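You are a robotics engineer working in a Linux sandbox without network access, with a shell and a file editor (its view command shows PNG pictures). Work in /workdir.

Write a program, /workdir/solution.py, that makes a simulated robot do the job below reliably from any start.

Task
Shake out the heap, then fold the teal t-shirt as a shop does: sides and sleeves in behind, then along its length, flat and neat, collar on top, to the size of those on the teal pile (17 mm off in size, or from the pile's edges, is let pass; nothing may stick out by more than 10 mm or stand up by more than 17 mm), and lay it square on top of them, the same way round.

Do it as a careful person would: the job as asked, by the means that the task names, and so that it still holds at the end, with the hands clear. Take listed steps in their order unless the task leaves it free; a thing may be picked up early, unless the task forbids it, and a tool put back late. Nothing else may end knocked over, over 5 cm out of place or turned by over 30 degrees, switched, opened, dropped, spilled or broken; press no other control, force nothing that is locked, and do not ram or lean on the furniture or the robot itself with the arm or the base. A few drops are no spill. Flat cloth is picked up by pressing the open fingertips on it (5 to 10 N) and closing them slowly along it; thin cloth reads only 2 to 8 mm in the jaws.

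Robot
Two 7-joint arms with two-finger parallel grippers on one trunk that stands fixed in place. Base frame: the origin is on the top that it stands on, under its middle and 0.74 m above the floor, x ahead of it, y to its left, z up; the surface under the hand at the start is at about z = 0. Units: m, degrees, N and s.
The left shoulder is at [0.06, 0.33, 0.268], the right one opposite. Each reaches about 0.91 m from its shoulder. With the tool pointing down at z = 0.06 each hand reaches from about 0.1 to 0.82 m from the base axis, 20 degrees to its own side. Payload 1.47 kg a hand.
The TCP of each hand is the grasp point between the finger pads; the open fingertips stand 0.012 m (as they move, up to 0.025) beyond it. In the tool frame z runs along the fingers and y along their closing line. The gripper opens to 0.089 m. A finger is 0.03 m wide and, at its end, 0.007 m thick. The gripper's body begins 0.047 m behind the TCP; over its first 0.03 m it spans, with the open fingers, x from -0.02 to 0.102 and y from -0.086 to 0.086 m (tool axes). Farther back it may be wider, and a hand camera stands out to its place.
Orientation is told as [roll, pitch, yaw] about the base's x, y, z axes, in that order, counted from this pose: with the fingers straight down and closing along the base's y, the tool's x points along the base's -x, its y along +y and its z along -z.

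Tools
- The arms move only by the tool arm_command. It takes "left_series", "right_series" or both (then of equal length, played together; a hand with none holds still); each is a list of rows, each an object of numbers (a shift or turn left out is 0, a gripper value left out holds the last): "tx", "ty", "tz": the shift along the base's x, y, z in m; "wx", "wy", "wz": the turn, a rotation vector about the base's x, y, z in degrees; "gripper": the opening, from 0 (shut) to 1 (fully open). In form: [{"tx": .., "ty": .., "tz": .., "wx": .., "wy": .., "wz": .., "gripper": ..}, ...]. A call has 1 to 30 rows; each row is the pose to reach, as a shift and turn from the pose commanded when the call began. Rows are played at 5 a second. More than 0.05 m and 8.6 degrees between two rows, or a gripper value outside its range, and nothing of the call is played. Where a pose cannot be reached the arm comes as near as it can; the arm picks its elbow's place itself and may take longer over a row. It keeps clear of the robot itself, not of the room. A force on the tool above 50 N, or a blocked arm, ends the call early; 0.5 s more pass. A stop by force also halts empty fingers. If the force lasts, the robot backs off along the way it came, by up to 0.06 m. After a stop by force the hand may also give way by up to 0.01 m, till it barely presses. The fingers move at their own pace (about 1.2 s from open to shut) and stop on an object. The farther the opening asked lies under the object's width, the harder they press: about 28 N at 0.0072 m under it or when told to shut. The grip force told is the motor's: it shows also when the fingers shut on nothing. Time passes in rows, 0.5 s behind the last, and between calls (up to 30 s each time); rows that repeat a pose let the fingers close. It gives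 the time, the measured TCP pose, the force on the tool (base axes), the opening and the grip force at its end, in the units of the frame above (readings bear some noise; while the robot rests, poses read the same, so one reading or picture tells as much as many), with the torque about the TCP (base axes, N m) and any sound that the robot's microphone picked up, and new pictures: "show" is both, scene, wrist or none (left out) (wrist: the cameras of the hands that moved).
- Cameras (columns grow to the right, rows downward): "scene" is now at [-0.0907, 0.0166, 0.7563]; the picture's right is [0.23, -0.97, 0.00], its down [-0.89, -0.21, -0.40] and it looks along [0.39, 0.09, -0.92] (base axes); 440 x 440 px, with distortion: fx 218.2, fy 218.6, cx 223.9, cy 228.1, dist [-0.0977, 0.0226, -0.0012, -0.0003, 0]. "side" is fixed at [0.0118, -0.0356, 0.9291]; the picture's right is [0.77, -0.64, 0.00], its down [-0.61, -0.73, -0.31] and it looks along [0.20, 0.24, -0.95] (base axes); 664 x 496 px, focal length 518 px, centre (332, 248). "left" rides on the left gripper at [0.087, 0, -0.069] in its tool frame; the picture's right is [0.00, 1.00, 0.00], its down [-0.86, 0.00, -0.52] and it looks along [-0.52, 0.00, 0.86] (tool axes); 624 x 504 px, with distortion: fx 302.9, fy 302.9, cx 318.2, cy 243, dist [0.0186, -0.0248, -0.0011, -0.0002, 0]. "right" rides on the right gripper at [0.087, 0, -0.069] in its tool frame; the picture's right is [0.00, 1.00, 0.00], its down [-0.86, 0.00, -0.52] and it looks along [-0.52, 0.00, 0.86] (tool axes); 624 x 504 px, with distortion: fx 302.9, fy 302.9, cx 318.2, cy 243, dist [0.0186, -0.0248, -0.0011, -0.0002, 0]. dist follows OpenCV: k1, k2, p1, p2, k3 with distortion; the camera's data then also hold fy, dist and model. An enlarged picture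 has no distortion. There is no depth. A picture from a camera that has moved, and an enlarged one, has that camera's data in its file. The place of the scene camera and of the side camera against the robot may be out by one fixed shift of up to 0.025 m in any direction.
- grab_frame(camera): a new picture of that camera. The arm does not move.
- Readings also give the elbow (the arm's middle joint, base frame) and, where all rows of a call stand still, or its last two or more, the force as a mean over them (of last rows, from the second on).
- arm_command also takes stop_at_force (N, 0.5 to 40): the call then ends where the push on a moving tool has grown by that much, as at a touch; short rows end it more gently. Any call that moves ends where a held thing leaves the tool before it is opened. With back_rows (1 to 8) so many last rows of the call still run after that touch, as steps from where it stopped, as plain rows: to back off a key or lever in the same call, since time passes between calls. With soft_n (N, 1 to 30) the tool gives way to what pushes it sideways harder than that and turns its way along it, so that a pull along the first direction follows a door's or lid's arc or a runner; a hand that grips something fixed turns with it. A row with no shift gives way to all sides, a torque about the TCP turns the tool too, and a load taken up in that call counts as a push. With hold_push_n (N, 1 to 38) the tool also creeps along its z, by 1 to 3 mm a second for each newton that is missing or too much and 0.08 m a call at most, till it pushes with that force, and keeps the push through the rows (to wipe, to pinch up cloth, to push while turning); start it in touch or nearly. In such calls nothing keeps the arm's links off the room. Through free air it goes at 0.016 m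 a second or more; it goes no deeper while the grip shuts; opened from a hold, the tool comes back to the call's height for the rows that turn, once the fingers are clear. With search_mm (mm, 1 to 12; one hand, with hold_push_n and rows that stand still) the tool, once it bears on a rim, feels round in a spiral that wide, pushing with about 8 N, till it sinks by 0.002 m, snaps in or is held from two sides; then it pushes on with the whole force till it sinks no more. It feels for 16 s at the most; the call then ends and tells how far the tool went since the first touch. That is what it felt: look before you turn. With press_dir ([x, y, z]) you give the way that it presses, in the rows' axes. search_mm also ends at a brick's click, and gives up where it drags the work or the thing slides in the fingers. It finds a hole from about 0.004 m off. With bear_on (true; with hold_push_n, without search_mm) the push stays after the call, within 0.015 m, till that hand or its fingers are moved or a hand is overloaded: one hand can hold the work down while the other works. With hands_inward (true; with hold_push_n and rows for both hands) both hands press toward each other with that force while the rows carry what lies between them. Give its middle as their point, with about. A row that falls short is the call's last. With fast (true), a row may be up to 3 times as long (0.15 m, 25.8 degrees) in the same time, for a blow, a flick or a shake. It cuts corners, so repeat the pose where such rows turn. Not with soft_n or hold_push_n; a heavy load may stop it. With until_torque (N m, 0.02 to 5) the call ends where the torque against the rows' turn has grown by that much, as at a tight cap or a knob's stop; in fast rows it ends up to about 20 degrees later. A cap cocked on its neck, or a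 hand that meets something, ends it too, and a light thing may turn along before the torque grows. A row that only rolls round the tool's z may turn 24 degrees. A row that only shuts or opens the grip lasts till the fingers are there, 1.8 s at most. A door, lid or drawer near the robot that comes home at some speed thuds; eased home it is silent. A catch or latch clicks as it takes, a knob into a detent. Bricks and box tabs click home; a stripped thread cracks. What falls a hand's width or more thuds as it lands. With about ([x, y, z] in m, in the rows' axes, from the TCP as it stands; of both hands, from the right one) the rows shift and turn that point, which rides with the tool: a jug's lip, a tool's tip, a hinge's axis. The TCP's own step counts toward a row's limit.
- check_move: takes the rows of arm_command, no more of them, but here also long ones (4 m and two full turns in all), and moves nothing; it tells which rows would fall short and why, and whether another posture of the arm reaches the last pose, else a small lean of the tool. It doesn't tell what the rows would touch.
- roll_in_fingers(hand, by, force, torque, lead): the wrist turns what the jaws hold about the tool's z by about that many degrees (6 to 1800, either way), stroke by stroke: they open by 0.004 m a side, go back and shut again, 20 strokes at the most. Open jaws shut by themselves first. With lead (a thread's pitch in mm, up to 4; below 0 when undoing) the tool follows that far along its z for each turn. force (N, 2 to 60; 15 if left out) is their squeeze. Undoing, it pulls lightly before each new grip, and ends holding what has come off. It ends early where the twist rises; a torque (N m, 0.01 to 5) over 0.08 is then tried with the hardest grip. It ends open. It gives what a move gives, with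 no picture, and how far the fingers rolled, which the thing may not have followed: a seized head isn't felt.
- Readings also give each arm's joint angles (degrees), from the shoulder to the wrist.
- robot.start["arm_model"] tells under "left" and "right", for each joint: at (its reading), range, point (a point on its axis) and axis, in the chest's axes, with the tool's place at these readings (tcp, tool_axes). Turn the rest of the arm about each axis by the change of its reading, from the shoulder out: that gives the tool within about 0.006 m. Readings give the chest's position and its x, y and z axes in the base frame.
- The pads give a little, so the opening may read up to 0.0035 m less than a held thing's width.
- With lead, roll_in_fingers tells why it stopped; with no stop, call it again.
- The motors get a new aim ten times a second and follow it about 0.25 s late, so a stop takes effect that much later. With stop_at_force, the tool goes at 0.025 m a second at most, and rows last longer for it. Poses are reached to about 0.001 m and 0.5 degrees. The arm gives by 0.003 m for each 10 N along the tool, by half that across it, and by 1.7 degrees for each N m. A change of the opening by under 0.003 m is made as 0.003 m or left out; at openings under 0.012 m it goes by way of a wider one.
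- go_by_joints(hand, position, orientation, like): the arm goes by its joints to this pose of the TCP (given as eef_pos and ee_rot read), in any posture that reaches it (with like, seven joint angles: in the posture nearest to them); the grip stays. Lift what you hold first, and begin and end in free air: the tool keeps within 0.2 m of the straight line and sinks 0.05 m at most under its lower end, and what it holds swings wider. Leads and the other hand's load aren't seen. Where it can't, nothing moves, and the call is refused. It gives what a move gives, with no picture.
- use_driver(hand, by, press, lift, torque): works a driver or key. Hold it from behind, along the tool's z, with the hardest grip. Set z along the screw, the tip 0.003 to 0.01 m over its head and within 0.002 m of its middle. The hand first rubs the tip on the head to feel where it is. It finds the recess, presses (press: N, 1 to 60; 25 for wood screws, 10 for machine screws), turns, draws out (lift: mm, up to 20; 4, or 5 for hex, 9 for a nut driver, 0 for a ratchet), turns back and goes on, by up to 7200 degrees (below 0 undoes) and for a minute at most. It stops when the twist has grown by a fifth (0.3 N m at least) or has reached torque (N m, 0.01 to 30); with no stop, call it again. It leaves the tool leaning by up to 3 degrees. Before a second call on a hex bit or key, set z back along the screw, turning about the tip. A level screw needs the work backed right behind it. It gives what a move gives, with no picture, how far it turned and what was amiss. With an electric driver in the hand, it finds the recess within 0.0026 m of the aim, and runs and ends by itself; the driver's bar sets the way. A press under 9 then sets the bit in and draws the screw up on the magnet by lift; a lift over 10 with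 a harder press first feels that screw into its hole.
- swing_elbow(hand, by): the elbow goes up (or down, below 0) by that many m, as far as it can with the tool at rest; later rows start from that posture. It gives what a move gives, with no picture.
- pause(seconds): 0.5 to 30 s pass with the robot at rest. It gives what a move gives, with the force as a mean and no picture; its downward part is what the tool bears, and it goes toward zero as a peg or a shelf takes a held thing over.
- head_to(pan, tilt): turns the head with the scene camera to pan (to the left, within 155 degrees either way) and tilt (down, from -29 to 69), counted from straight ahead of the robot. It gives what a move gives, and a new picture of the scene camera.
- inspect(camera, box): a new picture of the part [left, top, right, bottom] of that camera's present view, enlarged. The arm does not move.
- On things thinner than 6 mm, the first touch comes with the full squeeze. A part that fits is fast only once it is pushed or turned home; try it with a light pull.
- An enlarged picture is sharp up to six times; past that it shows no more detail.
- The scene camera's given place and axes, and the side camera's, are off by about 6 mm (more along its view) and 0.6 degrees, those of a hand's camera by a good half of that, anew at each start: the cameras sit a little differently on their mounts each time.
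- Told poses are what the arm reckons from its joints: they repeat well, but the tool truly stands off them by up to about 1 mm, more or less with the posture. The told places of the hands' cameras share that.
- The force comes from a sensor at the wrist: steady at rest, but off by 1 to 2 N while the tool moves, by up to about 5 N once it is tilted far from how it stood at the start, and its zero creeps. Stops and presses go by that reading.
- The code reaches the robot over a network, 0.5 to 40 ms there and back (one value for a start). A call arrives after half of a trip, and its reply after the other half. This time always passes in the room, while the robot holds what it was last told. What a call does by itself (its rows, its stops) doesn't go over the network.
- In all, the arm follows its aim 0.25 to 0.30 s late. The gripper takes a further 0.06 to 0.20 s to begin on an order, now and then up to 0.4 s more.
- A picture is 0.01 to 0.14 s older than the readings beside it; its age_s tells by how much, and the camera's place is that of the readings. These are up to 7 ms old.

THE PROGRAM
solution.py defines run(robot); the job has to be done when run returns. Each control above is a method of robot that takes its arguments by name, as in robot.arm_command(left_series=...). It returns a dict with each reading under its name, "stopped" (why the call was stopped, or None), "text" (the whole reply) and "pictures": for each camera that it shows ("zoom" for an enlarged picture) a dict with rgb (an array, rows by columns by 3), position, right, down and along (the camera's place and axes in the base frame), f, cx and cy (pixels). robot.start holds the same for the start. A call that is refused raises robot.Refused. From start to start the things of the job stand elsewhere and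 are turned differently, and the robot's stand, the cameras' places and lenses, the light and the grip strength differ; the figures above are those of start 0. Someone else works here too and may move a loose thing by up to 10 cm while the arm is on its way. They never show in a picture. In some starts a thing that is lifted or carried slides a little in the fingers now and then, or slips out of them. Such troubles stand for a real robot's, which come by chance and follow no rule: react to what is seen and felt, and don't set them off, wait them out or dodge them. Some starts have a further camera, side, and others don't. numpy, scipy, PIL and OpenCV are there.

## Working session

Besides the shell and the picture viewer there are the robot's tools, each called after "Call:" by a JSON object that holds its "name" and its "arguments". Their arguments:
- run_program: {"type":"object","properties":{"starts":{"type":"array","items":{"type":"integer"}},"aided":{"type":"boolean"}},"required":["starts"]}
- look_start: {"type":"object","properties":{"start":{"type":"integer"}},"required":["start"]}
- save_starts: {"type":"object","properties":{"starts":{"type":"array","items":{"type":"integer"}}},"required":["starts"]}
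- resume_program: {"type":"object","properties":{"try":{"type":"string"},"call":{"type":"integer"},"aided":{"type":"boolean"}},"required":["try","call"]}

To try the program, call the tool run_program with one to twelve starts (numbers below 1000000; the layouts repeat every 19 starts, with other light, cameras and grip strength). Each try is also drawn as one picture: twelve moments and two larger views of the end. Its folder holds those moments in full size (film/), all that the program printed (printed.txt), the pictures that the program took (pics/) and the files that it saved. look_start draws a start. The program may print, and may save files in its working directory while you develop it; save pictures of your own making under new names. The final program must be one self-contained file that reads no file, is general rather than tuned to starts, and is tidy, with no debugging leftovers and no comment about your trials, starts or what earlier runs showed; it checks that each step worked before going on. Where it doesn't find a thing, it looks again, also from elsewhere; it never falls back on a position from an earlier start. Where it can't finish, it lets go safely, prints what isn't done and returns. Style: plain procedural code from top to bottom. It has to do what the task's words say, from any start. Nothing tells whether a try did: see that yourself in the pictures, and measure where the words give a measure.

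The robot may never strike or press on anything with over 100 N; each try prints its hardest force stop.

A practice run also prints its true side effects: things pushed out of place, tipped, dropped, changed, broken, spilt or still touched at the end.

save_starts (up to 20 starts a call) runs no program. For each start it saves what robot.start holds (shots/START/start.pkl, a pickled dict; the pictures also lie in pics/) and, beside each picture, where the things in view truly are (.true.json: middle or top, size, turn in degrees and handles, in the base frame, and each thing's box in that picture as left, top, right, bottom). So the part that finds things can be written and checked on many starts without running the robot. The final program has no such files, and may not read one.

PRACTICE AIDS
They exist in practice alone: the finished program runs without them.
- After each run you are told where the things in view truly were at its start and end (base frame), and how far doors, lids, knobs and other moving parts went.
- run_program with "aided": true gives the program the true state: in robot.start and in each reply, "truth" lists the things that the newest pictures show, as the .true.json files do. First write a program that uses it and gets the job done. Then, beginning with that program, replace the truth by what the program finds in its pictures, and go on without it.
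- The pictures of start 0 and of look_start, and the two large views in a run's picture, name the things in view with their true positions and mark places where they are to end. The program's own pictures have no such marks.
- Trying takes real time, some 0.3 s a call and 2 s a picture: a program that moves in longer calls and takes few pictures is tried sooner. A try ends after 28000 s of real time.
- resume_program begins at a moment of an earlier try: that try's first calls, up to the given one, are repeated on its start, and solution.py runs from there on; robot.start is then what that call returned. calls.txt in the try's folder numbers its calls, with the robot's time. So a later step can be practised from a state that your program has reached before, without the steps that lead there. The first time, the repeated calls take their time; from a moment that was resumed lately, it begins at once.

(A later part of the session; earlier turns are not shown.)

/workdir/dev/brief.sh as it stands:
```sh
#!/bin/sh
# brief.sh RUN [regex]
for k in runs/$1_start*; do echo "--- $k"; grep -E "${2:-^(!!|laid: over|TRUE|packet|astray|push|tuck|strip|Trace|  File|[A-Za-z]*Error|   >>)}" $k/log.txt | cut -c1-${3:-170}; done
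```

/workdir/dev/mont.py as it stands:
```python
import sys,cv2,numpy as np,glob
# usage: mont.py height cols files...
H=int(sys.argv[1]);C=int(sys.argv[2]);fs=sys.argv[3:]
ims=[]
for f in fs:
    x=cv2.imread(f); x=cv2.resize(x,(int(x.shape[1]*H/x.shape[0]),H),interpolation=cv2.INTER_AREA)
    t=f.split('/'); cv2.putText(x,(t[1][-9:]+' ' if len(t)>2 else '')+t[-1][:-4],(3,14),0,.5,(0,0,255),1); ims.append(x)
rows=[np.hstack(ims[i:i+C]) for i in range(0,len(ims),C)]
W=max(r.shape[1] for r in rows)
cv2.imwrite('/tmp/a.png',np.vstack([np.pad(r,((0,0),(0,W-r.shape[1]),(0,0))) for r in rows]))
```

Call:
{"name": "run_program", "arguments": {"starts": [127,129,131,132,133,134,135,137,138,139,140,141], "aided": true}}

```text
start 127: the program ran to its end; ended at 352 s after 159 calls; force stops 0; side effects: none; picture: runs/044_start127/film.png
truly, at the start (base frame, m): teal t-shirt middle [0.151, 0.063, 0.032], its own corners (two of the hem, then the upper outer ends) [[0.155, -0.016, 0.001], [0.146, 0.056, 0.001], [0.249, 0.112, 0.001], [0.074, 0.008, 0.001]], the middle of its top edge [0.173, 0.147, 0.005], 20% lying open
truly, at the end (base frame, m): teal t-shirt middle [0.098, 0.564, 0.053], its own corners (two of the hem, then the upper outer ends) [[0.127, 0.636, 0.043], [0.153, 0.536, 0.044], [0.128, 0.567, 0.053], [0.144, 0.639, 0.043]], the middle of its top edge [0.221, 0.599, 0.024], 30% lying open; folded teal t-shirt middle [0.107, 0.56, 0.031], turned -74.0 degrees; duster middle [0.281, 0.764, 0.018], its own corners [[0.375, 0.816, 0.005], [0.372, 0.729, 0.01], [0.19, 0.757, 0.001], [0.243, 0.85, 0.001]], 25% lying open; folded teal t-shirt middle [0.115, 0.568, 0.01], turned -75.0 degrees

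start 129: the program ran to its end; ended at 397 s after 189 calls; force stops 0; side effects: tee is still touched; picture: runs/044_start129/film.png
truly, at the start (base frame, m): teal t-shirt middle [0.169, 0.057, 0.032], its own corners (two of the hem, then the upper outer ends) [[0.165, 0.136, 0.001], [0.174, 0.064, 0.001], [0.071, 0.008, 0.001], [0.246, 0.112, 0.001]], the middle of its top edge [0.147, -0.027, 0.005], 20% lying open; folded teal t-shirt middle [0.132, 0.504, 0.031], turned -84.0 degrees; folded teal t-shirt middle [0.144, 0.512, 0.01], turned -87.0 degrees
truly, at the end (base frame, m): teal t-shirt middle [0.116, 0.494, 0.053], its own corners (two of the hem, then the upper outer ends) [[0.151, 0.609, 0.024], [0.184, 0.471, 0.046], [0.141, 0.481, 0.05], [0.115, 0.516, 0.054]], the middle of its top edge [0.245, 0.509, 0.043], 31% lying open; folded teal t-shirt middle [0.134, 0.497, 0.031], turned -82.0 degrees; folded teal t-shirt middle [0.137, 0.496, 0.01], turned -85.0 degrees; duster middle [0.281, 0.764, 0.018], its own corners [[0.374, 0.816, 0.005], [0.371, 0.729, 0.01], [0.189, 0.758, 0.001], [0.242, 0.85, 0.001]], 25% lying open

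start 131: the program ran to its end; ended at 409 s after 190 calls; force stops 0; side effects: none; picture: runs/044_start131/film.png
truly, at the start (base frame, m): teal t-shirt middle [0.151, 0.063, 0.032], its own corners (two of the hem, then the upper outer ends) [[0.155, -0.016, 0.001], [0.146, 0.056, 0.001], [0.249, 0.112, 0.001], [0.074, 0.008, 0.001]], the middle of its top edge [0.173, 0.147, 0.005], 20% lying open; folded teal t-shirt middle [0.198, 0.565, 0.031], turned -88.0 degrees; folded teal t-shirt middle [0.208, 0.57, 0.01], turned -91.0 degrees
truly, at the end (base frame, m): teal t-shirt middle [0.183, 0.555, 0.052], its own corners (two of the hem, then the upper outer ends) [[0.24, 0.599, 0.046], [0.247, 0.524, 0.046], [0.212, 0.547, 0.054], [0.245, 0.609, 0.043]], the middle of its top edge [0.315, 0.561, 0.029], 29% lying open; folded teal t-shirt middle [0.193, 0.564, 0.031], turned -83.0 degrees; duster middle [0.281, 0.764, 0.018], its own corners [[0.375, 0.816, 0.005], [0.372, 0.729, 0.01], [0.19, 0.757, 0.001], [0.243, 0.85, 0.001]], 25% lying open

start 132: the program ran to its end; ended at 115 s after 76 calls; force stops 0; side effects: none; picture: runs/044_start132/film.png
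truly, at the start (base frame, m): teal t-shirt middle [0.169, 0.057, 0.032], its own corners (two of the hem, then the upper outer ends) [[0.165, 0.136, 0.001], [0.174, 0.064, 0.001], [0.071, 0.008, 0.001], [0.246, 0.112, 0.001]], the middle of its top edge [0.147, -0.027, 0.005], 20% lying open; folded teal t-shirt middle [0.119, 0.527, 0.031], turned -118.0 degrees; folded teal t-shirt middle [0.128, 0.53, 0.01], turned -121.0 degrees
truly, at the end (base frame, m): teal t-shirt middle [0.342, -0.027, 0.015], its own corners (two of the hem, then the upper outer ends) [[0.27, -0.141, 0.003], [0.438, 0.079, 0.002], [0.566, -0.04, 0.011], [0.167, -0.03, 0.018]], the middle of its top edge [0.369, -0.007, 0.019], 35% lying open
spread: there is no free way
spread: there is no free way
spread: there is no free way
spread: there is no free way
spread: there is no free way
spread: there is no free way
Not done: make room, spread, lay by hem, check open, fold first side, fold second side, fold length, fetch pile, carry, neaten, put back

start 133: the program ran to its end; ended at 325 s after 153 calls; force stops 0; side effects: none; picture: runs/044_start133/film.png
truly, at the start (base frame, m): teal t-shirt middle [0.169, 0.057, 0.032], its own corners (two of the hem, then the upper outer ends) [[0.165, 0.136, 0.001], [0.174, 0.064, 0.001], [0.071, 0.008, 0.001], [0.246, 0.112, 0.001]], the middle of its top edge [0.147, -0.027, 0.005], 20% lying open
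truly, at the end (base frame, m): teal t-shirt middle [0.112, 0.524, 0.054], its own corners (two of the hem, then the upper outer ends) [[0.18, 0.571, 0.052], [0.166, 0.494, 0.049], [0.156, 0.46, 0.054], [0.137, 0.541, 0.053]], the middle of its top edge [0.237, 0.493, 0.043], 29% lying open; folded teal t-shirt middle [0.128, 0.528, 0.031], turned -94.0 degrees; folded teal t-shirt middle [0.134, 0.524, 0.01], turned -97.0 degrees; duster middle [0.281, 0.764, 0.018], its own corners [[0.374, 0.816, 0.005], [0.371, 0.729, 0.01], [0.189, 0.758, 0.001], [0.242, 0.85, 0.001]], 25% lying open

start 134: the program ran to its end; ended at 238 s after 108 calls; force stops 0; side effects: none; picture: runs/044_start134/film.png
truly, at the start (base frame, m): teal t-shirt middle [0.485, 0.274, 0.032], its own corners (two of the hem, then the upper outer ends) [[0.538, 0.333, 0.001], [0.493, 0.276, 0.001], [0.381, 0.309, 0.001], [0.578, 0.259, 0.001]], the middle of its top edge [0.41, 0.231, 0.005], 20% lying open; folded teal t-shirt middle [0.264, -0.012, 0.031], turned 64.0 degrees; folded teal t-shirt middle [0.25, -0.012, 0.01], turned 61.0 degrees
truly, at the end (base frame, m): teal t-shirt middle [0.268, -0.017, 0.053], its own corners (two of the hem, then the upper outer ends) [[0.192, -0.028, 0.046], [0.237, 0.059, 0.056], [0.27, 0.018, 0.052], [0.239, -0.034, 0.055]], the middle of its top edge [0.158, 0.046, 0.032], 31% lying open; folded teal t-shirt middle [0.264, -0.012, 0.031], turned 64.0 degrees; folded teal t-shirt middle [0.25, -0.012, 0.01], turned 61.0 degrees

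start 135: the program ran to its end; ended at 480 s after 235 calls; force stops 0; side effects: none; picture: runs/044_start135/film.png
truly, at the start (base frame, m): teal t-shirt middle [0.476, 0.292, 0.032], its own corners (two of the hem, then the upper outer ends) [[0.424, 0.232, 0.001], [0.468, 0.29, 0.001], [0.581, 0.257, 0.001], [0.383, 0.307, 0.001]], the middle of its top edge [0.551, 0.335, 0.005], 20% lying open; folded teal t-shirt middle [0.222, -0.096, 0.031], turned 59.0 degrees; folded teal t-shirt middle [0.206, -0.097, 0.01], turned 57.0 degrees
truly, at the end (base frame, m): teal t-shirt middle [0.437, 0.245, 0.009], its own corners (two of the hem, then the upper outer ends) [[0.572, 0.45, 0.002], [0.696, 0.202, 0.013], [0.441, 0.148, 0.002], [0.238, 0.389, 0.01]], the middle of its top edge [0.272, 0.157, 0.002], 76% lying open; folded teal t-shirt middle [0.222, -0.096, 0.031], turned 59.0 degrees; folded teal t-shirt middle [0.206, -0.097, 0.01], turned 57.0 degrees
neaten: an arm was stopped
neaten: an arm was stopped
neaten: an arm was stopped
lay_by_hem: the cloth left a hand
lay_by_hem: the hem does not lie open
check_open: the shirt does not lie open
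Not done: make room, spread, lay by hem, check open, fold first side, fold second side, fold length, fetch pile, carry, neaten, put back

start 137: the program ran to its end; ended at 271 s after 127 calls; force stops 0; side effects: none; picture: runs/044_start137/film.png
truly, at the start (base frame, m): teal t-shirt middle [0.476, 0.292, 0.032], its own corners (two of the hem, then the upper outer ends) [[0.424, 0.232, 0.001], [0.468, 0.29, 0.001], [0.581, 0.257, 0.001], [0.383, 0.307, 0.001]], the middle of its top edge [0.551, 0.335, 0.005], 20% lying open; folded teal t-shirt middle [0.273, -0.025, 0.031], turned 55.0 degrees; folded teal t-shirt middle [0.257, -0.026, 0.01], turned 52.0 degrees
truly, at the end (base frame, m): teal t-shirt middle [0.277, -0.027, 0.053], its own corners (two of the hem, then the upper outer ends) [[0.205, -0.038, 0.044], [0.273, 0.048, 0.046], [0.267, 0.057, 0.051], [0.242, -0.032, 0.054]], the middle of its top edge [0.181, 0.056, 0.032], 31% lying open; folded teal t-shirt middle [0.273, -0.025, 0.031], turned 55.0 degrees; folded teal t-shirt middle [0.257, -0.026, 0.01], turned 52.0 degrees

start 138: the program ran to its end; ended at 456 s after 210 calls; force stops 0; side effects: none; picture: runs/044_start138/film.png
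truly, at the start (base frame, m): teal t-shirt middle [0.169, 0.057, 0.032], its own corners (two of the hem, then the upper outer ends) [[0.165, 0.136, 0.001], [0.174, 0.064, 0.001], [0.071, 0.008, 0.001], [0.246, 0.112, 0.001]], the middle of its top edge [0.147, -0.027, 0.005], 20% lying open
truly, at the end (base frame, m): teal t-shirt middle [0.038, 0.508, 0.053], its own corners (two of the hem, then the upper outer ends) [[0.095, 0.562, 0.046], [0.089, 0.464, 0.048], [0.07, 0.479, 0.047], [0.07, 0.53, 0.054]], the middle of its top edge [0.168, 0.508, 0.03], 30% lying open; duster middle [0.281, 0.764, 0.018], its own corners [[0.374, 0.816, 0.005], [0.371, 0.729, 0.01], [0.189, 0.758, 0.001], [0.242, 0.85, 0.001]], 25% lying open; folded teal t-shirt middle [0.049, 0.503, 0.031], turned -90.0 degrees; folded teal t-shirt middle [0.055, 0.498, 0.01], turned -94.0 degrees

start 139: the program ran to its end; ended at 354 s after 169 calls; force stops 0; side effects: none; picture: runs/044_start139/film.png
truly, at the start (base frame, m): teal t-shirt middle [0.169, 0.057, 0.032], its own corners (two of the hem, then the upper outer ends) [[0.165, 0.136, 0.001], [0.174, 0.064, 0.001], [0.071, 0.008, 0.001], [0.246, 0.112, 0.001]], the middle of its top edge [0.147, -0.027, 0.005], 20% lying open
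truly, at the end (base frame, m): teal t-shirt middle [0.081, 0.539, 0.053], its own corners (two of the hem, then the upper outer ends) [[0.134, 0.597, 0.046], [0.144, 0.504, 0.046], [0.132, 0.498, 0.049], [0.108, 0.564, 0.05]], the middle of its top edge [0.212, 0.533, 0.034], 30% lying open; duster middle [0.281, 0.764, 0.018], its own corners [[0.374, 0.816, 0.005], [0.371, 0.729, 0.01], [0.189, 0.758, 0.001], [0.242, 0.85, 0.001]], 25% lying open; folded teal t-shirt middle [0.092, 0.534, 0.031], turned -92.0 degrees; folded teal t-shirt middle [0.098, 0.535, 0.01], turned -93.0 degrees

start 140: the program ran to its end; ended at 231 s after 105 calls; force stops 0; side effects: none; picture: runs/044_start140/film.png
truly, at the start (base frame, m): teal t-shirt middle [0.485, 0.274, 0.032], its own corners (two of the hem, then the upper outer ends) [[0.538, 0.333, 0.001], [0.493, 0.276, 0.001], [0.381, 0.309, 0.001], [0.578, 0.259, 0.001]], the middle of its top edge [0.41, 0.231, 0.005], 20% lying open; folded teal t-shirt middle [0.219, -0.092, 0.031], turned 65.0 degrees; folded teal t-shirt middle [0.206, -0.093, 0.01], turned 62.0 degrees
truly, at the end (base frame, m): teal t-shirt middle [0.233, -0.095, 0.054], its own corners (two of the hem, then the upper outer ends) [[0.155, -0.103, 0.052], [0.2, -0.017, 0.054], [0.228, -0.058, 0.058], [0.21, -0.048, 0.05]], the middle of its top edge [0.117, -0.033, 0.039], 31% lying open; folded teal t-shirt middle [0.219, -0.092, 0.031], turned 65.0 degrees; folded teal t-shirt middle [0.206, -0.093, 0.01], turned 62.0 degrees

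start 141: the program ran to its end; ended at 274 s after 132 calls; force stops 0; side effects: none; picture: runs/044_start141/film.png
truly, at the start (base frame, m): teal t-shirt middle [0.485, 0.274, 0.032], its own corners (two of the hem, then the upper outer ends) [[0.538, 0.333, 0.001], [0.493, 0.276, 0.001], [0.381, 0.309, 0.001], [0.578, 0.259, 0.001]], the middle of its top edge [0.41, 0.231, 0.005], 20% lying open; folded teal t-shirt middle [0.258, -0.039, 0.031], turned 30.0 degrees; folded teal t-shirt middle [0.251, -0.032, 0.01], turned 27.0 degrees
truly, at the end (base frame, m): teal t-shirt middle [0.267, -0.046, 0.054], its own corners (two of the hem, then the upper outer ends) [[0.177, -0.024, 0.047], [0.276, 0.026, 0.054], [0.309, -0.004, 0.055], [0.25, -0.048, 0.054]], the middle of its top edge [0.214, 0.074, 0.038], 31% lying open; folded teal t-shirt middle [0.258, -0.039, 0.031], turned 30.0 degrees; folded teal t-shirt middle [0.251, -0.032, 0.01], turned 27.0 degrees
neaten: an arm was stopped
```

```bash
cd /workdir && sh dev/brief.sh 044 '!!|TRUE final|^laid:|^short|^packet|Error|^tuck|>>' 170 | grep -v 'changed by as much' 
```

```text
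--- runs/044_start127
packet 0.231 0.173 fill 0.93 -179.2
laid: over [ 0.004  0.007 -0.003  0.01 ] top 0.042 296.5
laid: over [ 0.005  0.005 -0.002  0.009] top 0.035 322.2
short [-0.002 -0.002  0.005 -0.006]
TRUE final mid [-8.  6.] [[-120, 80], [-108, -81], [127, -79], [125, 85]] top 0.073 pile seen off [4. 6.] 0.6
--- runs/044_start129
packet 0.226 0.195 fill 0.894 -175.8
laid: over [0.007 0.023 0.009 0.002] top 0.043 301.9
tuck left 0.023 [0.532, 0.385, 0.05, -25.195, 0.0, 0.0]
tuck left 0.009 [0.474, 0.231, 0.05, -25.195, 0.0, 0.0]
laid: over [0.007 0.011 0.006 0.001] top 0.043 317.4
tuck left 0.011 [0.535, 0.385, 0.05, -25.195, 0.0, 0.0]
laid: over [0.007 0.007 0.006 0.001] top 0.044 330.7
laid: over [0.007 0.008 0.007 0.002] top 0.036 357.5
short [-0.004 -0.004 -0.003  0.002]
TRUE final mid [-18.  -0.] [[-118, 87], [-108, -91], [109, -91], [83, 101]] top 0.077 pile seen off [-6.  4.] 3.0
--- runs/044_start131
packet 0.233 0.177 fill 0.915 -178.3
laid: over [ 0.006 -0.006  0.012  0.012] top 0.043 281.8
tuck left 0.012 [0.451, 0.227, 0.049, -15.356, 0.0, 0.0]
laid: over [ 0.006 -0.007  0.006  0.012] top 0.048 296.7
laid: over [ 0.009 -0.006  0.009  0.013] top 0.037 326.8
tuck left 0.009 [0.334, 0.322, 0.049, 74.644, -6.62, -24.107]
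tuck left 0.009 [0.49, 0.213, 0.049, -15.356, 0.0, 0.0]
laid: over [ 0.005 -0.005  0.003  0.014] top 0.043 347.6
laid: over [ 0.009 -0.006  0.006  0.014] top 0.036 379.0
short [-0.007  0.008 -0.004 -0.01 ]
TRUE final mid [-11.  -8.] [[-117, 75], [-120, -87], [111, -97], [131, 57]] top 0.07 pile seen off [ 2. -6.] -1.7
--- runs/044_start132
!! Halt there is no free way 
!! Halt there is no free way 
!! Halt there is no free way 
!! Halt there is no free way 
!! Halt there is no free way 
!! Halt there is no free way 
--- runs/044_start133
packet 0.226 0.177 fill 0.921 179.6
laid: over [ 0.004 -0.002  0.011  0.003] top 0.048 247.0
tuck left 0.011 [0.441, 0.155, 0.049, -28.951, 0.0, 0.0]
laid: over [ 0.003 -0.002  0.006  0.003] top 0.049 257.4
laid: over [ 0.006 -0.002  0.007  0.003] top 0.039 283.0
short [-0.002  0.006 -0.003  0.001]
TRUE final mid [-16.  -5.] [[-121, -81], [108, -95], [101, 78], [-108, 89]] top 0.075 pile seen off [-0. -3.] 0.3
--- runs/044_start134
packet 0.228 0.182 fill 0.923 -10.9
laid: over [ 0.002  0.012  0.003 -0.003] top 0.042 185.4
tuck left 0.012 [0.189, -0.069, 0.048, -25.537, 0.0, 0.0]
laid: over [ 0.002  0.001  0.003 -0.002] top 0.05 199.6
laid: over [ 0.003  0.007  0.002 -0.002] top 0.037 229.5
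short [ 0.001 -0.003  0.002  0.006]
TRUE final mid [-6.  3.] [[-109, 86], [-110, -83], [117, -83], [110, 100]] top 0.073 pile seen off [-1.  2.] 0.5
--- runs/044_start135
packet 0.225 0.185 fill 0.918 7.3
laid: over [0.003 0.011 0.008 0.004] top 0.044 242.1
tuck left 0.011 [0.167, -0.16, 0.049, -29.794, -8.678, 4.969]
   >> 244.2 left hand out of reach, approached as far as the arm can: row 4 (row 4: the arm would meet the other arm; short by 0.018 m and 4.0 degrees) 
!! Halt an arm was stopped 
laid: over [0.003 0.01  0.007 0.004] top 0.046 255.5
tuck left 0.01 [0.163, -0.159, 0.049, -29.794, -8.678, 4.969]
   >> 257.8 left hand out of reach, approached as far as the arm can: row 4 (row 4: the arm would meet the other arm; short by 0.018 m and 4.0 degrees) 
!! Halt an arm was stopped 
laid: over [0.003 0.011 0.007 0.004] top 0.045 269.8
tuck left 0.011 [0.167, -0.16, 0.049, -29.794, -8.678, 4.969]
   >> 272.7 left hand out of reach, approached as far as the arm can: row 4 (row 4: the arm would meet the other arm; short by 0.016 m and 4.0 degrees) 
!! Halt an arm was stopped 
   >> 374.3 stopped in row 1 (left hand): the held thing left the tool; the commanded pose is now the measured one [([0.07, 0.3388, 0.5651], [0.4471, 0.4775, 0.3939]), ([
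!! Slip the cloth left a hand 
!! Spoilt the hem does not lie open 
!! Spoilt the shirt does not lie open 
   >> 468.5 the left forearm leant on something, up to 52 N / stopped in row 1 (left hand): the arm was blocked (forearm on something outside); the commanded pose is now 
   >> 470.9 the left forearm leant on something, up to 53 N / stopped in row 1 (left hand): the arm was blocked (forearm on something outside); the commanded pose is now 
--- runs/044_start137
packet 0.238 0.182 fill 0.916 -19.5
laid: over [0.003 0.006 0.008 0.014] top 0.042 228.7
laid: over [0.003 0.004 0.009 0.014] top 0.038 261.9
short [ 0.001  0.001 -0.004 -0.01 ]
TRUE final mid [-4. -1.] [[-106, 93], [-109, -83], [128, -76], [113, 84]] top 0.073 pile seen off [0. 3.] 0.4
--- runs/044_start138
packet 0.239 0.175 fill 0.908 -174.7
laid: over [ 0.007  0.014 -0.003  0.006] top 0.047 320.2
tuck left 0.014 [0.427, 0.365, 0.05, -11.795, 0.0, 0.0]
tuck left 0.007 [0.322, 0.343, 0.05, 78.205, -6.132, -29.367]
laid: over [ 0.005  0.004 -0.002  0.007] top 0.044 342.4
laid: over [ 0.01   0.007 -0.002  0.004] top 0.038 373.6
tuck left 0.01 [0.328, 0.356, 0.05, 78.205, -5.11, -24.472]
tuck left 0.009 [0.312, 0.284, 0.05, 78.205, -8.177, -39.155]
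laid: over [ 0.004  0.008 -0.001  0.005] top 0.048 392.6
laid: over [ 0.009  0.008 -0.002  0.004] top 0.039 411.0
short [-0.008 -0.006  0.004 -0.002]
TRUE final mid [-11.   5.] [[-117, 84], [-117, -76], [118, -81], [122, 83]] top 0.074 pile seen off [-2.  8.] -0.2
--- runs/044_start139
packet 0.23 0.187 fill 0.894 -177.3
laid: over [ 0.002  0.007 -0.002  0.01 ] top 0.041 303.2
laid: over [ 0.005  0.006 -0.002  0.009] top 0.04 325.9
short [-0.001 -0.002  0.007 -0.005]
TRUE final mid [-11.   5.] [[-116, 83], [-108, -86], [119, -72], [102, 98]] top 0.077 pile seen off [ 1. 10.] 1.9
--- runs/044_start140
packet 0.227 0.184 fill 0.92 -8.4
laid: over [ 0.007 -0.003  0.007 -0.   ] top 0.038 222.3
short [-0.004  0.006 -0.003  0.004]
TRUE final mid [-14.  -3.] [[-117, 82], [-118, -90], [116, -87], [103, 87]] top 0.072 pile seen off [-3.  1.] 0.3
--- runs/044_start141
packet 0.228 0.187 fill 0.901 -17.7
laid: over [0.004 0.013 0.007 0.005] top 0.048 190.7
tuck left 0.013 [0.174, -0.057, 0.049, -59.046, -2.572, 4.288]
laid: over [0.004 0.    0.007 0.005] top 0.048 206.2
   >> 240.8 the left forearm leant on something, up to 76 N / stopped in row 2 (left hand): the arm was blocked (forearm on something outside); the commanded pose is now 
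!! Halt an arm was stopped 
   >> 248.6 the left forearm leant on something, up to 56 N / stopped in row 12 (left hand): the arm was blocked (forearm on something outside); the commanded pose is now
laid: over [0.003 0.003 0.007 0.005] top 0.038 260.0
short [ 0.001  0.001 -0.003 -0.   ]
   >> 266.5 the left forearm leant on something, up to 49 N / stopped in row 9 (left hand): the arm was blocked (forearm on something outside); the commanded pose is now 
TRUE final mid [-11.  -4.] [[-110, -95], [117, -86], [110, 81], [-108, 85]] top 0.075 pile seen off [-1.  2.] 1.0
```

```bash
cd /workdir && python3 dev/mont.py 250 3 $(for s in 127 129 131 133 134 135 137 138 139 140 141; do ls runs/044_start$s/m*_rpiled.png | tail -1; done)
```

```text
(no output)
```

View /tmp/a.png

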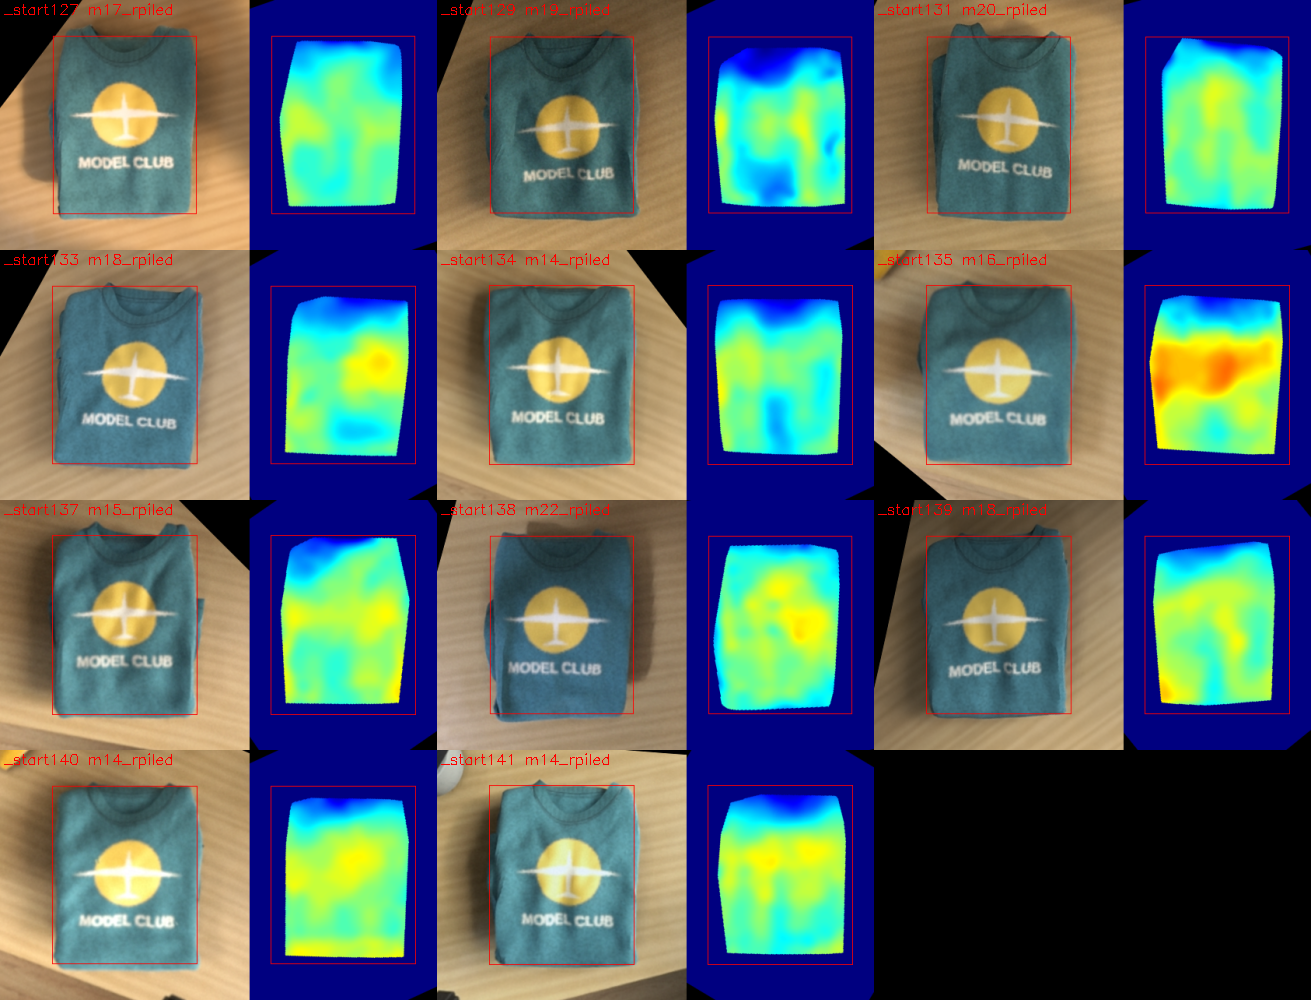

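```bash
cd /workdir && echo 132; grep -v 'truth\|press' runs/044_start132/log.txt | sed -n 1,40p | cut -c1-240; echo 141; grep 'edge' runs/044_start141/log.txt runs/044_start135/log.txt; sed -n '/== neaten/,$p' runs/044_start141/log.txt | grep -v 'truth\|TRUE' | cut -c1-380; echo 135; tail -12 runs/044_start135/log.txt | grep -v 'truth\|TRUE' | cut -c1-380
```

```text
132
== survey 0.0
   mount left [-1.5  4.   1. ] 0.36
   mount right [ 5.2 -2.6 -2.1] 0.35
   edge 0 0.73 0.29 1.73
   edge -179 0.08 -0.06 1.14
   edge -89 0.42 0.36 0.59
shirt [array([0.18, 0.1 ])] [np.False_]
   travel room -0.006 2
      elbow left 14.2 [0.103 0.129 0.156] [0.148 0.131 0.116]
      elbow left 15.6 [0.007 0.025 0.046] [0.115 0.101 0.093]
   mount left [-1.6  4.   1. ] 0.75
clutter 61 [0.22 0.74] [0.3  0.81]
pile {'centre': [0.117, 0.532], 'up': [0.884, -0.468], 'length': 0.223, 'width': 0.184} -27.9
   travel room -0.006 2
relief pile median 0.033 p95 0.039 p99.5 0.051
gauged {'centre': [0.116, 0.529], 'up': [0.885, -0.467], 'length': 0.227, 'width': 0.187, 'top': 0.033} -27.8
== make_room 21.0
astray 0.0 [0. 0.] 0
work place [0.39 0.04] -170 -0.115
== spread 21.0
   travel room -0.006 2
      elbow left 28.7 [0.109 0.12  0.128] [0.136 0.138 0.144]
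      elbow left 30.1 [0.006 0.005 0.015] [0.136 0.138 0.144]
   mount left [-2.4  4.   1. ] 0.97
misfit 0.116 20
both ends: room -0.027 {'left': [0.07, 0.01, 0.0, 27.0, -35.64, -18.16], 'right': [0.25, 0.12, 0.0, 34.33, -16.52, -11.28]}
draw right [ 0.564 -0.068] 0.016 3
   travel room -0.016 2
      tight 31.3 [array([0.142, 0.135]), array([-0.005, -0.006])]
pinched t 44.6 | r [0.253, 0.122, 0.029] F5.5 gap 0.0032 q[38, 25, 28, 123, -21, 35, 47]
   mount left [-2.9  3.7  1. ] 1.11
pinched t 58.8 | l [0.31, -0.022, 0.027] F4.3 gap 0.0032 q[5, 22, 47, 136, -31, 32, 66]
stretch 0.235 1.9
lettering 0.04
change hands: room 0.015 ('left', 'right') {'left': [0.59, -0.03, 0.01, -34.36, 0.0, -0.0], 'right': [0.19, -0.01, 0.01, 67.96, 0.0, 0.0]} 71.3
   travel room -0.033 3
!! Halt there is no free way 
      tight 81.3 [array([0.049, 0.049]), array([ 0.005, -0.02 ])]
      tight 82.0 [array([0.049, 0.049]), array([ 0.005, -0.02 ])]
      tight 82.8 [array([0.049, 0.049]), array([ 0.005, -0.02 ])]
141
runs/044_start141/log.txt:   edge 45 1.07 0.34 0.6
runs/044_start141/log.txt:   edge 135 0.41 0.26 0.48
runs/044_start141/log.txt:   edge -135 0.35 0.22 0.23
runs/044_start141/log.txt:   edge -45 0.4 -0.06 1.13
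runs/044_start135/log.txt:   edge 45 1.07 0.32 0.77
runs/044_start135/log.txt:   edge 135 0.45 0.29 0.52
runs/044_start135/log.txt:   edge -135 0.35 0.31 0.25
runs/044_start135/log.txt:   edge -45 0.37 0.0 1.15
== neaten 185.6
relief piled median 0.031 p95 0.045 p99.5 0.048
laid: over [0.004 0.013 0.007 0.005] top 0.048 190.7
tuck left 0.013 [0.174, -0.057, 0.049, -59.046, -2.572, 4.288]
relief piled median 0.033 p95 0.045 p99.5 0.048
laid: over [0.004 0.    0.007 0.005] top 0.048 206.2
   press {'l': (5.2, 0.053)}
   press {'l': (6.9, 0.0515)}
      elbow left 223.4 [0.089 0.094 0.076] [0.025 0.02  0.037]
      elbow left 224.3 [0.071 0.077 0.055] [0.037 0.031 0.052]
      elbow left 227.9 [0.096 0.106 0.111] [ 0.017 -0.01  -0.019]
      elbow left 229.2 [0.036 0.044 0.048] [0.071 0.046 0.039]
      elbow left 235.2 [0.109 0.131 0.149] [ 0.031 -0.001 -0.026]
      elbow left 236.4 [0.048 0.064 0.079] [0.053 0.045 0.025]
      elbow left 237.5 [0.105 0.12  0.133] [ 0.005 -0.011 -0.021]
      elbow left 238.4 [0.088 0.103 0.115] [ 0.018  0.003 -0.005]
      tight 238.4 [array([ 0.018, -0.005]), array([0.22, 0.22])]
   >> 240.8 the left forearm leant on something, up to 76 N / stopped in row 2 (left hand): the arm was blocked (forearm on something outside); the commanded pose is now the measured one [([-0.0488, 0.4151, 0.5311], [0.3815, 0.5055, 0.2243]), ([-0.0111, -0.3822, 0.552], [0.3163, -0.0829, 0.3075])]
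!! Halt an arm was stopped 
      elbow left 243.1 [0.131 0.131] [-0.019 -0.019]
      elbow left 244.2 [0.083 0.083] [0.023 0.022]
   >> 248.6 the left forearm leant on something, up to 56 N / stopped in row 12 (left hand): the arm was blocked (forearm on something outside); the commanded pose is now the measured one [([-0.0519, 0.4121, 0.531], [0.3776, 0.5114, 0.226]), ([-0.016, -0.3431, 0.5558], [0.4154, -0.2492, 0.2533])]
      elbow left 250.4 [0.13  0.131] [-0.018 -0.019]
      elbow left 251.5 [0.081 0.081] [0.025 0.024]
== neaten 254.1
      elbow left 254.1 [0.118] [-0.008 -0.008 -0.008]
      elbow left 255.1 [0.099] [0.009 0.009 0.009]
relief piled median 0.030 p95 0.036 p99.5 0.038
laid: over [0.003 0.003 0.007 0.005] top 0.038 260.0
short [ 0.001  0.001 -0.003 -0.   ]
== put_back 260.0
astray 0.0 [0. 0.] 0
   >> 266.5 the left forearm leant on something, up to 49 N / stopped in row 9 (left hand): the arm was blocked (forearm on something outside); the commanded pose is now the measured one [([-0.0529, 0.4112, 0.531], [0.3757, 0.5149, 0.2274]), ([-0.057, -0.359, 0.5397], [0.3568, -0.1934, 0.271])]
      elbow left 268.0 [0.131 0.131] [-0.018 -0.019]
      elbow left 269.1 [0.079 0.079] [0.027 0.026]
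end t 272.3 | l [0.376, 0.513, 0.225] F-0.2 gap 0.0888 q[-157, 35, 134, 140, -28, 63, 23] | r [0.426, -0.35, 0.226] F0.0 gap 0.0888 q[-7, -23, 4, 141, 2, 56, -2]
135
stretch 0.13 8.9
laid t 452.5 | l [0.242, 0.408, 0.032] F0.3 gap 0.0031 q[-24, -11, 1, 166, 0, 45, -58] | r [0.25, 0.162, 0.035] F-0.4 gap 0.0027 q[45, 29, 24, 115, -18, 37, 44]
== check_open 455.9
open -16 [0.223 0.288] width 0.239 lengths [0.43  0.352] 0.48 sleeves [ 0.247 -0.117] area 0.1106
!! Spoilt the shirt does not lie open 
   >> 468.5 the left forearm leant on something, up to 52 N / stopped in row 1 (left hand): the arm was blocked (forearm on something outside); the commanded pose is now the measured one [([0.0729, 0.33, 0.5649], [0.4852, 0.3372, 0.4379]), ([-0.012, -0.3361, 0.5569], [0.4251, -0.3488, 0.2284])]
   >> 470.9 the left forearm leant on something, up to 53 N / stopped in row 1 (left hand): the arm was blocked (forearm on something outside); the commanded pose is now the measured one [([0.0719, 0.3289, 0.565], [0.4865, 0.3338, 0.4267]), ([-0.012, -0.3361, 0.5569], [0.4249, -0.3488, 0.2288])]
end t 480.4 | l [0.377, 0.513, 0.225] F0.0 gap 0.0887 q[-39, -23, 8, 141, 4, 57, -3] | r [0.426, -0.35, 0.226] F-0.2 gap 0.0887 q[1, -23, -4, 141, -2, 56, 1]
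```

```bash
cd /workdir && sed -n '/== put_back/,$p' runs/044_start129/log.txt | cut -c1-300; ls runs/044_start129/film | tail -4; python3 dev/mont.py 400 3 $(ls runs/044_start129/m*_search.png | tail -2) $(ls runs/044_start129/film/* | tail -2)
```

```text
== put_back 357.5
astray 0.403 [ 0.355 -0.185] -32
push left room 0.061 risk 0.0179 via [0.456 0.378] -40 fingers [ 0.081 -0.061] [135.  14.] 357.5
    truth {'centre': [0.428, 0.387, 0.053], 'corners': [[0.297, 0.361, 0.063], [0.491, 0.244, 0.039], [0.568, 0.421, 0.04], [0.394, 0.516, 0.052]], 'top_z': 0.073, 'lies_open': 0.32, 'neck': [0.538, 0.316, 0.042]}
    truth pile [0.442, 0.378, 0.031] -122.0
pile {'centre': [0.443, 0.384], 'up': [0.866, -0.5], 'length': 0.252, 'width': 0.202} -30.0
astray 0.339 [ 0.313 -0.119] -37
push left room 0.029 risk 0.0081  [0.13  0.513] 2 fingers [ 0.113 -0.028] [-180.   11.] 374.1
    truth {'centre': [0.116, 0.494, 0.053], 'corners': [[0.005, 0.567, 0.059], [0.04, 0.392, 0.069], [0.255, 0.422, 0.041], [0.202, 0.609, 0.041]], 'top_z': 0.077, 'lies_open': 0.31, 'neck': [0.245, 0.508, 0.043]}
    truth pile [0.134, 0.497, 0.031] -82.0
pile {'centre': [0.128, 0.5], 'up': [0.982, 0.19], 'length': 0.25, 'width': 0.204} 11.0
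astray 0.007 [-0.003 -0.003] 4
    truth {'centre': [0.116, 0.494, 0.053], 'corners': [[0.005, 0.567, 0.059], [0.04, 0.392, 0.069], [0.255, 0.422, 0.041], [0.202, 0.609, 0.04]], 'top_z': 0.077, 'lies_open': 0.31, 'neck': [0.245, 0.509, 0.043]}
    truth pile [0.134, 0.497, 0.031] -82.0
TRUE final mid [-18.  -0.] [[-118, 87], [-108, -91], [109, -91], [83, 101]] top 0.077 pile seen off [-6.  4.] 3.0
end t 395.5 | l [0.378, 0.512, 0.225] F0.3 gap 0.0888 q[-51, -24, 19, 141, 9, 57, -8] | r [0.425, -0.349, 0.226] F0.6 gap 0.0888 q[1, -24, -3, 141, -1, 57, 1]
08_234s.png
09_298s.png
10_352s.png
11_397s.png
```

View /tmp/a.png

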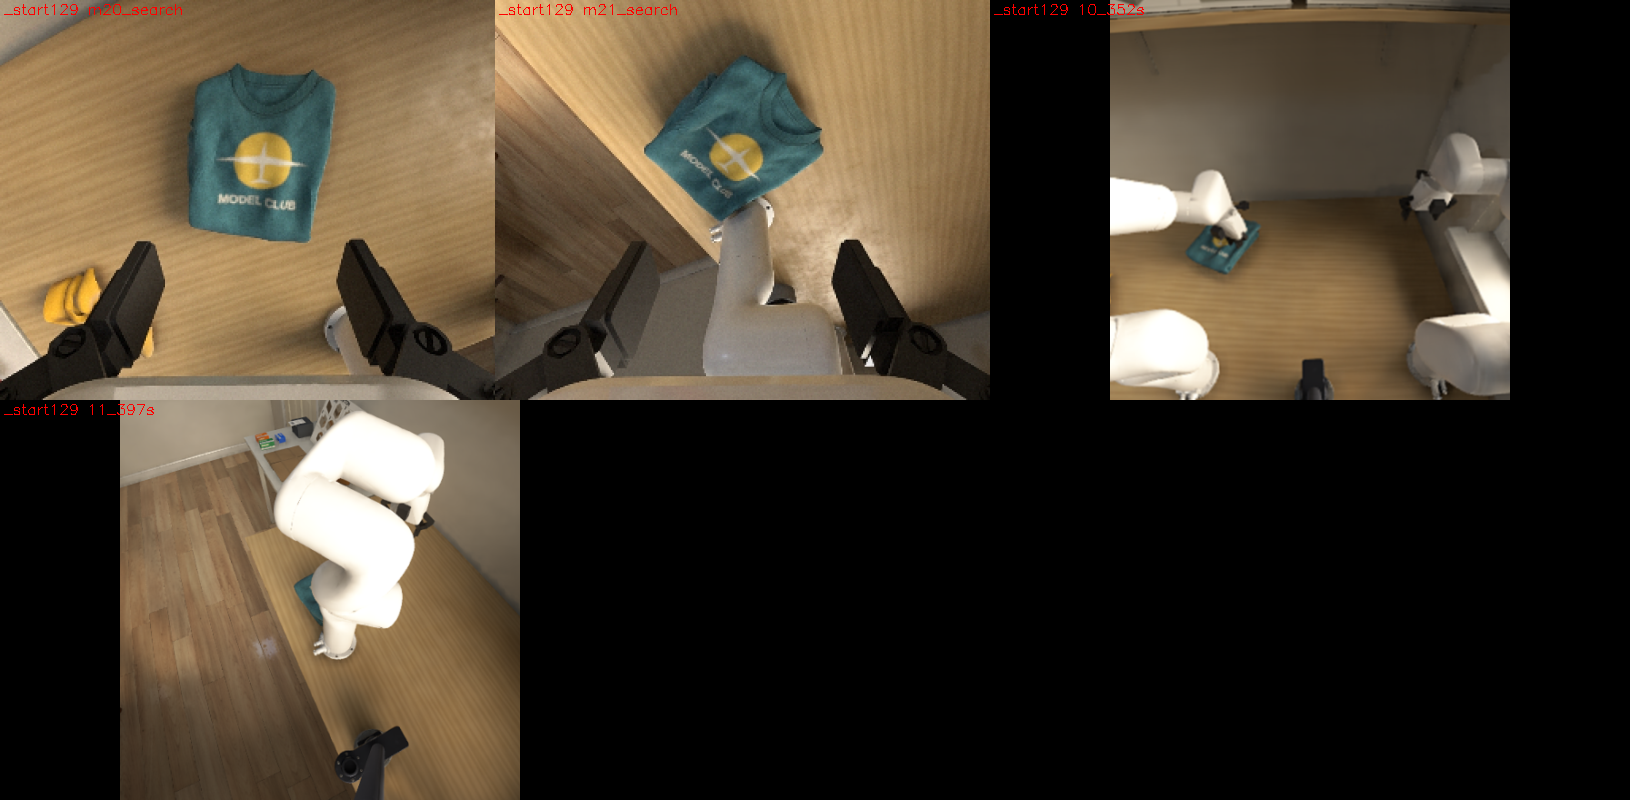

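```bash
cd /workdir; python3 dev/mont.py 270 4 $(for s in 127 129 131 133 134 135 137 138 139 140 141; do ls runs/044_start$s/m*[0-9]_packet.png | head -1; done); for s in 127 129 131 133 137 138; do echo $s; sed -n '/== fold_first_side/,/== fetch/p' runs/044_start$s/log.txt | grep '^side\|^strip\|turn over' | tail -7 | cut -c1-250 | sed 's/  */ /g'; done
```

```text
127
turn over: room 0.025 {'left': ([0.303, -0.201, 0.001, 0.582, 0.0, 0.0], [0.301, 0.013, 0.026, 0.582, 0.0, 0.0]), 'right': ([0.589, -0.154, 0.001, 0.582, 0.0, 0.0], [0.587, -0.026, 0.016, 0.582, 0.0, 0.0])}
side [0.088 0.092] [ 0.004 0.004 0.002 0.003 0.001 -0. 0.002] other [0.149 0.149 0.182]
side [0.083 0.091] [0.066 0.065 0.064 0.061 0.099 0.091 0.078] other [0.092 0.093 0.092]
turn over: room 0.025 {'right': ([0.287, 0.175, 0.001, 0.582, 0.0, 0.0], [0.288, 0.002, 0.026, 0.582, 0.0, 0.0]), 'left': ([0.589, 0.144, 0.001, 0.582, 0.0, 0.0], [0.59, 0.031, 0.016, 0.582, 0.0, 0.0])}
side [0.083 0.091] [ 0.004 0.003 0.001 -0.003 -0.006 -0.007 -0.004] other [0.083 0.083 0.084]
strip widths [0.17 0.171 0.168 0.166 0.168 0.172] middles [-0. -0. 0. 0.002 0. -0. ] length 0.427 all 0.174 0.2
turn over: room 0.025 {'right': ([0.609, -0.066, 0.001, -77.168, -5.999, -0.087], [0.26, -0.069, 0.018, -77.168, 0.0, 0.0]), 'left': ([0.61, 0.072, 0.001, 78.832, -5.999, -0.087], [0.254, 0.065, 0.018, 78.832, 0.0, 0.0])}
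129
turn over: room 0.025 {'left': ([0.306, -0.201, 0.001, 2.725, 0.0, 0.0], [0.297, 0.005, 0.026, 2.725, 0.0, 0.0]), 'right': ([0.597, -0.144, 0.001, 27.725, 0.0, 0.0], [0.592, -0.022, 0.016, 27.725, 0.0, 0.0])}
side [0.088 0.092] [-0.011 -0.008 -0.005 -0.004 -0.007 -0.007 -0.007] other [0.151 0.157 0.183]
side [0.098 0.099] [0.052 0.055 0.055 0.058 0.103 0.084 0.066] other [0.078 0.087 0.085]
turn over: room 0.025 {'left': ([0.322, 0.196, 0.001, 2.725, 0.0, 0.0], [0.317, -0.006, 0.026, 2.725, 9.989, 0.475]), 'right': ([0.594, 0.153, 0.001, 2.725, 19.977, 0.951], [0.598, 0.067, 0.016, 2.725, 19.977, 0.951])}
side [0.098 0.099] [ 0.004 0.003 -0.001 0. -0.005 -0.004 -0.002] other [0.078 0.091 0.091]
strip widths [0.181 0.185 0.19 0.185 0.187 0.19 ] middles [-0.003 0.002 0.002 0.004 0.002 0.001] length 0.429 all 0.193 1.0
turn over: room 0.025 {'right': ([0.623, -0.052, 0.001, -86.275, -6.637, 9.589], [0.263, -0.06, 0.018, -86.275, 0.0, 0.0]), 'left': ([0.611, 0.096, 0.001, 81.725, -5.987, -0.39], [0.256, 0.071, 0.018, 81.725, 0.0, 0.0])}
131
turn over: room 0.025 {'left': ([0.292, -0.196, 0.001, 1.498, 0.0, 0.0], [0.287, 0.011, 0.026, 1.498, 0.0, 0.0]), 'right': ([0.583, -0.142, 0.001, 1.498, 0.0, 0.0], [0.58, -0.026, 0.016, 1.498, 0.0, 0.0])}
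side [0.087 0.091] [ 0.004 0.004 0.002 -0.001 -0.001 -0.002 -0.005] other [0.149 0.155 0.181]
side [0.082 0.094] [0.066 0.066 0.065 0.066 0.102 0.087 0.062] other [0.092 0.089 0.09 ]
turn over: room 0.025 {'right': ([0.294, 0.181, 0.001, 1.498, 0.0, 0.0], [0.298, 0.003, 0.026, 1.498, 0.0, 0.0]), 'left': ([0.591, 0.149, 0.001, 1.498, 9.997, 0.261], [0.594, 0.035, 0.016, 1.498, 19.993, 0.523])}
side [0.082 0.094] [ 0.008 0.006 0.003 -0.002 -0.006 -0.005 -0.004] other [0.083 0.081 0.082]
strip widths [0.172 0.172 0.168 0.166 0.17 0.17 ] middles [0.003 0.003 0.003 0.004 0.003 0.001] length 0.427 all 0.176 0.2
turn over: room 0.022 {'right': ([0.612, -0.058, 0.001, -88.252, -5.997, -0.183], [0.262, -0.069, 0.018, -88.252, 0.0, 0.0]), 'left': ([0.613, 0.082, 0.001, 79.748, -5.997, -0.183], [0.252, 0.069, 0.018, 79.748, 0.0, 0.0])}
133
turn over: room 0.025 {'right': ([0.292, -0.183, 0.001, 2.142, -9.993, -0.374], [0.271, -0.009, 0.026, 2.142, 0.0, 0.0]), 'left': ([0.595, -0.146, 0.001, 2.142, 19.986, 0.747], [0.59, -0.021, 0.016, 2.142, 19.986, 0.747])}
side [0.085 0.089] [ 0.006 0.005 0.004 -0.002 -0.007 -0.01 -0.013] other [0.148 0.154 0.183]
side [0.079 0.098] [0.069 0.068 0.066 0.064 0.099 0.085 0.06 ] other [0.091 0.086 0.079]
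turn over: room 0.025 {'left': ([0.304, 0.186, 0.001, 2.142, -9.993, -0.374], [0.296, -0.005, 0.026, 2.142, 0.0, 0.0]), 'right': ([0.585, 0.146, 0.001, 2.142, 19.986, 0.747], [0.589, 0.027, 0.016, 2.142, 19.986, 0.747])}
side [0.079 0.098] [ 0.011 0.009 0.007 0.005 -0.002 -0.004 -0.005] other [0.081 0.083 0.078]
strip widths [0.164 0.176 0.178 0.17 0.172 0.168] middles [0. 0.001 0.001 0.002 0.003 0.002] length 0.428 all 0.179 -1.5
turn over: room 0.025 {'right': ([0.622, -0.059, 0.001, -77.358, -6.0, -0.067], [0.262, -0.061, 0.018, -77.358, 0.0, 0.0]), 'left': ([0.614, 0.073, 0.001, 78.642, -6.0, -0.067], [0.266, 0.067, 0.018, 78.642, 0.0, 0.0])}
137
turn over: room 0.018 {'left': ([0.613, 0.372, 0.001, -19.503, 0.0, -0.0], [0.552, 0.202, 0.026, -19.503, 0.0, 0.0]), 'right': ([0.315, 0.447, 0.001, 110.497, -17.508, 46.835], [0.273, 0.329, 0.016, 110.497, -14.006, 37.468])}
side [0.086 0.09 ] [-0.004 -0.003 -0.002 -0.002 -0.005 -0.007 -0.011] other [0.153 0.153 0.183]
side [0.09 0.097] [0.063 0.061 0.058 0.059 0.096 0.085 0.057] other [0.082 0.087 0.083]
turn over: room 0.025 {'left': ([0.482, 0.036, 0.001, -19.503, 0.0, 0.0], [0.538, 0.192, 0.026, -19.503, 0.0, 0.0]), 'right': ([0.224, 0.162, 0.001, 160.497, 0.0, 0.0], [0.26, 0.264, 0.016, 160.497, 0.0, 0.0])}
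side [0.09 0.097] [ 0.008 0.002 0.003 0.002 -0.002 -0.003 -0.006] other [0.072 0.082 0.079]
strip widths [0.171 0.174 0.178 0.174 0.174 0.169] middles [-0.004 -0.001 -0.001 -0.002 -0.003 -0.004] length 0.427 all 0.181 1.0
turn over: room 0.025 {'left': ([0.262, 0.364, 0.001, 59.497, -9.538, -27.752], [0.603, 0.25, 0.018, 59.497, -15.228, -25.848]), 'right': ([0.221, 0.231, 0.001, 83.497, 6.822, 8.032], [0.555, 0.118, 0.018, 83.497, 1.133, 9.936])}
138
turn over: room 0.025 {'right': ([0.31, -0.203, 0.001, 1.844, -19.99, -0.643], [0.289, -0.008, 0.026, 1.844, 0.0, 0.0]), 'left': ([0.605, -0.156, 0.001, 1.844, 19.99, 0.643], [0.601, -0.033, 0.016, 1.844, 19.99, 0.643])}
side [0.089 0.093] [0.015 0.017 0.014 0.011 0.011 0.008 0.006] other [0.148 0.155 0.187]
side [0.074 0.085] [0.074 0.076 0.075 0.075 0.115 0.103 0.082] other [0.105 0.103 0.101]
turn over: room 0.025 {'left': ([0.314, 0.181, 0.001, 1.844, -9.995, -0.322], [0.306, -0.037, 0.026, 1.844, 0.0, 0.0]), 'right': ([0.612, 0.139, 0.001, 1.844, 29.984, 0.965], [0.616, 0.011, 0.016, 1.844, 29.984, 0.965])}
side [0.074 0.085] [ 0.016 0.012 0.007 0.001 -0.005 -0.007 -0.008] other [0.082 0.089 0.091]
strip widths [0.168 0.172 0.169 0.168 0.168 0.166] middles [0.002 0.005 0.005 0.005 0.004 0.002] length 0.433 all 0.175 2.0
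turn over: room 0.011 {'right': ([0.636, -0.064, 0.001, -74.156, -5.987, -0.402], [0.29, -0.085, 0.018, -74.156, 0.0, 0.0]), 'left': ([0.635, 0.073, 0.001, 93.844, -5.987, -0.402], [0.274, 0.049, 0.018, 93.844, 0.0, 0.0])}
```

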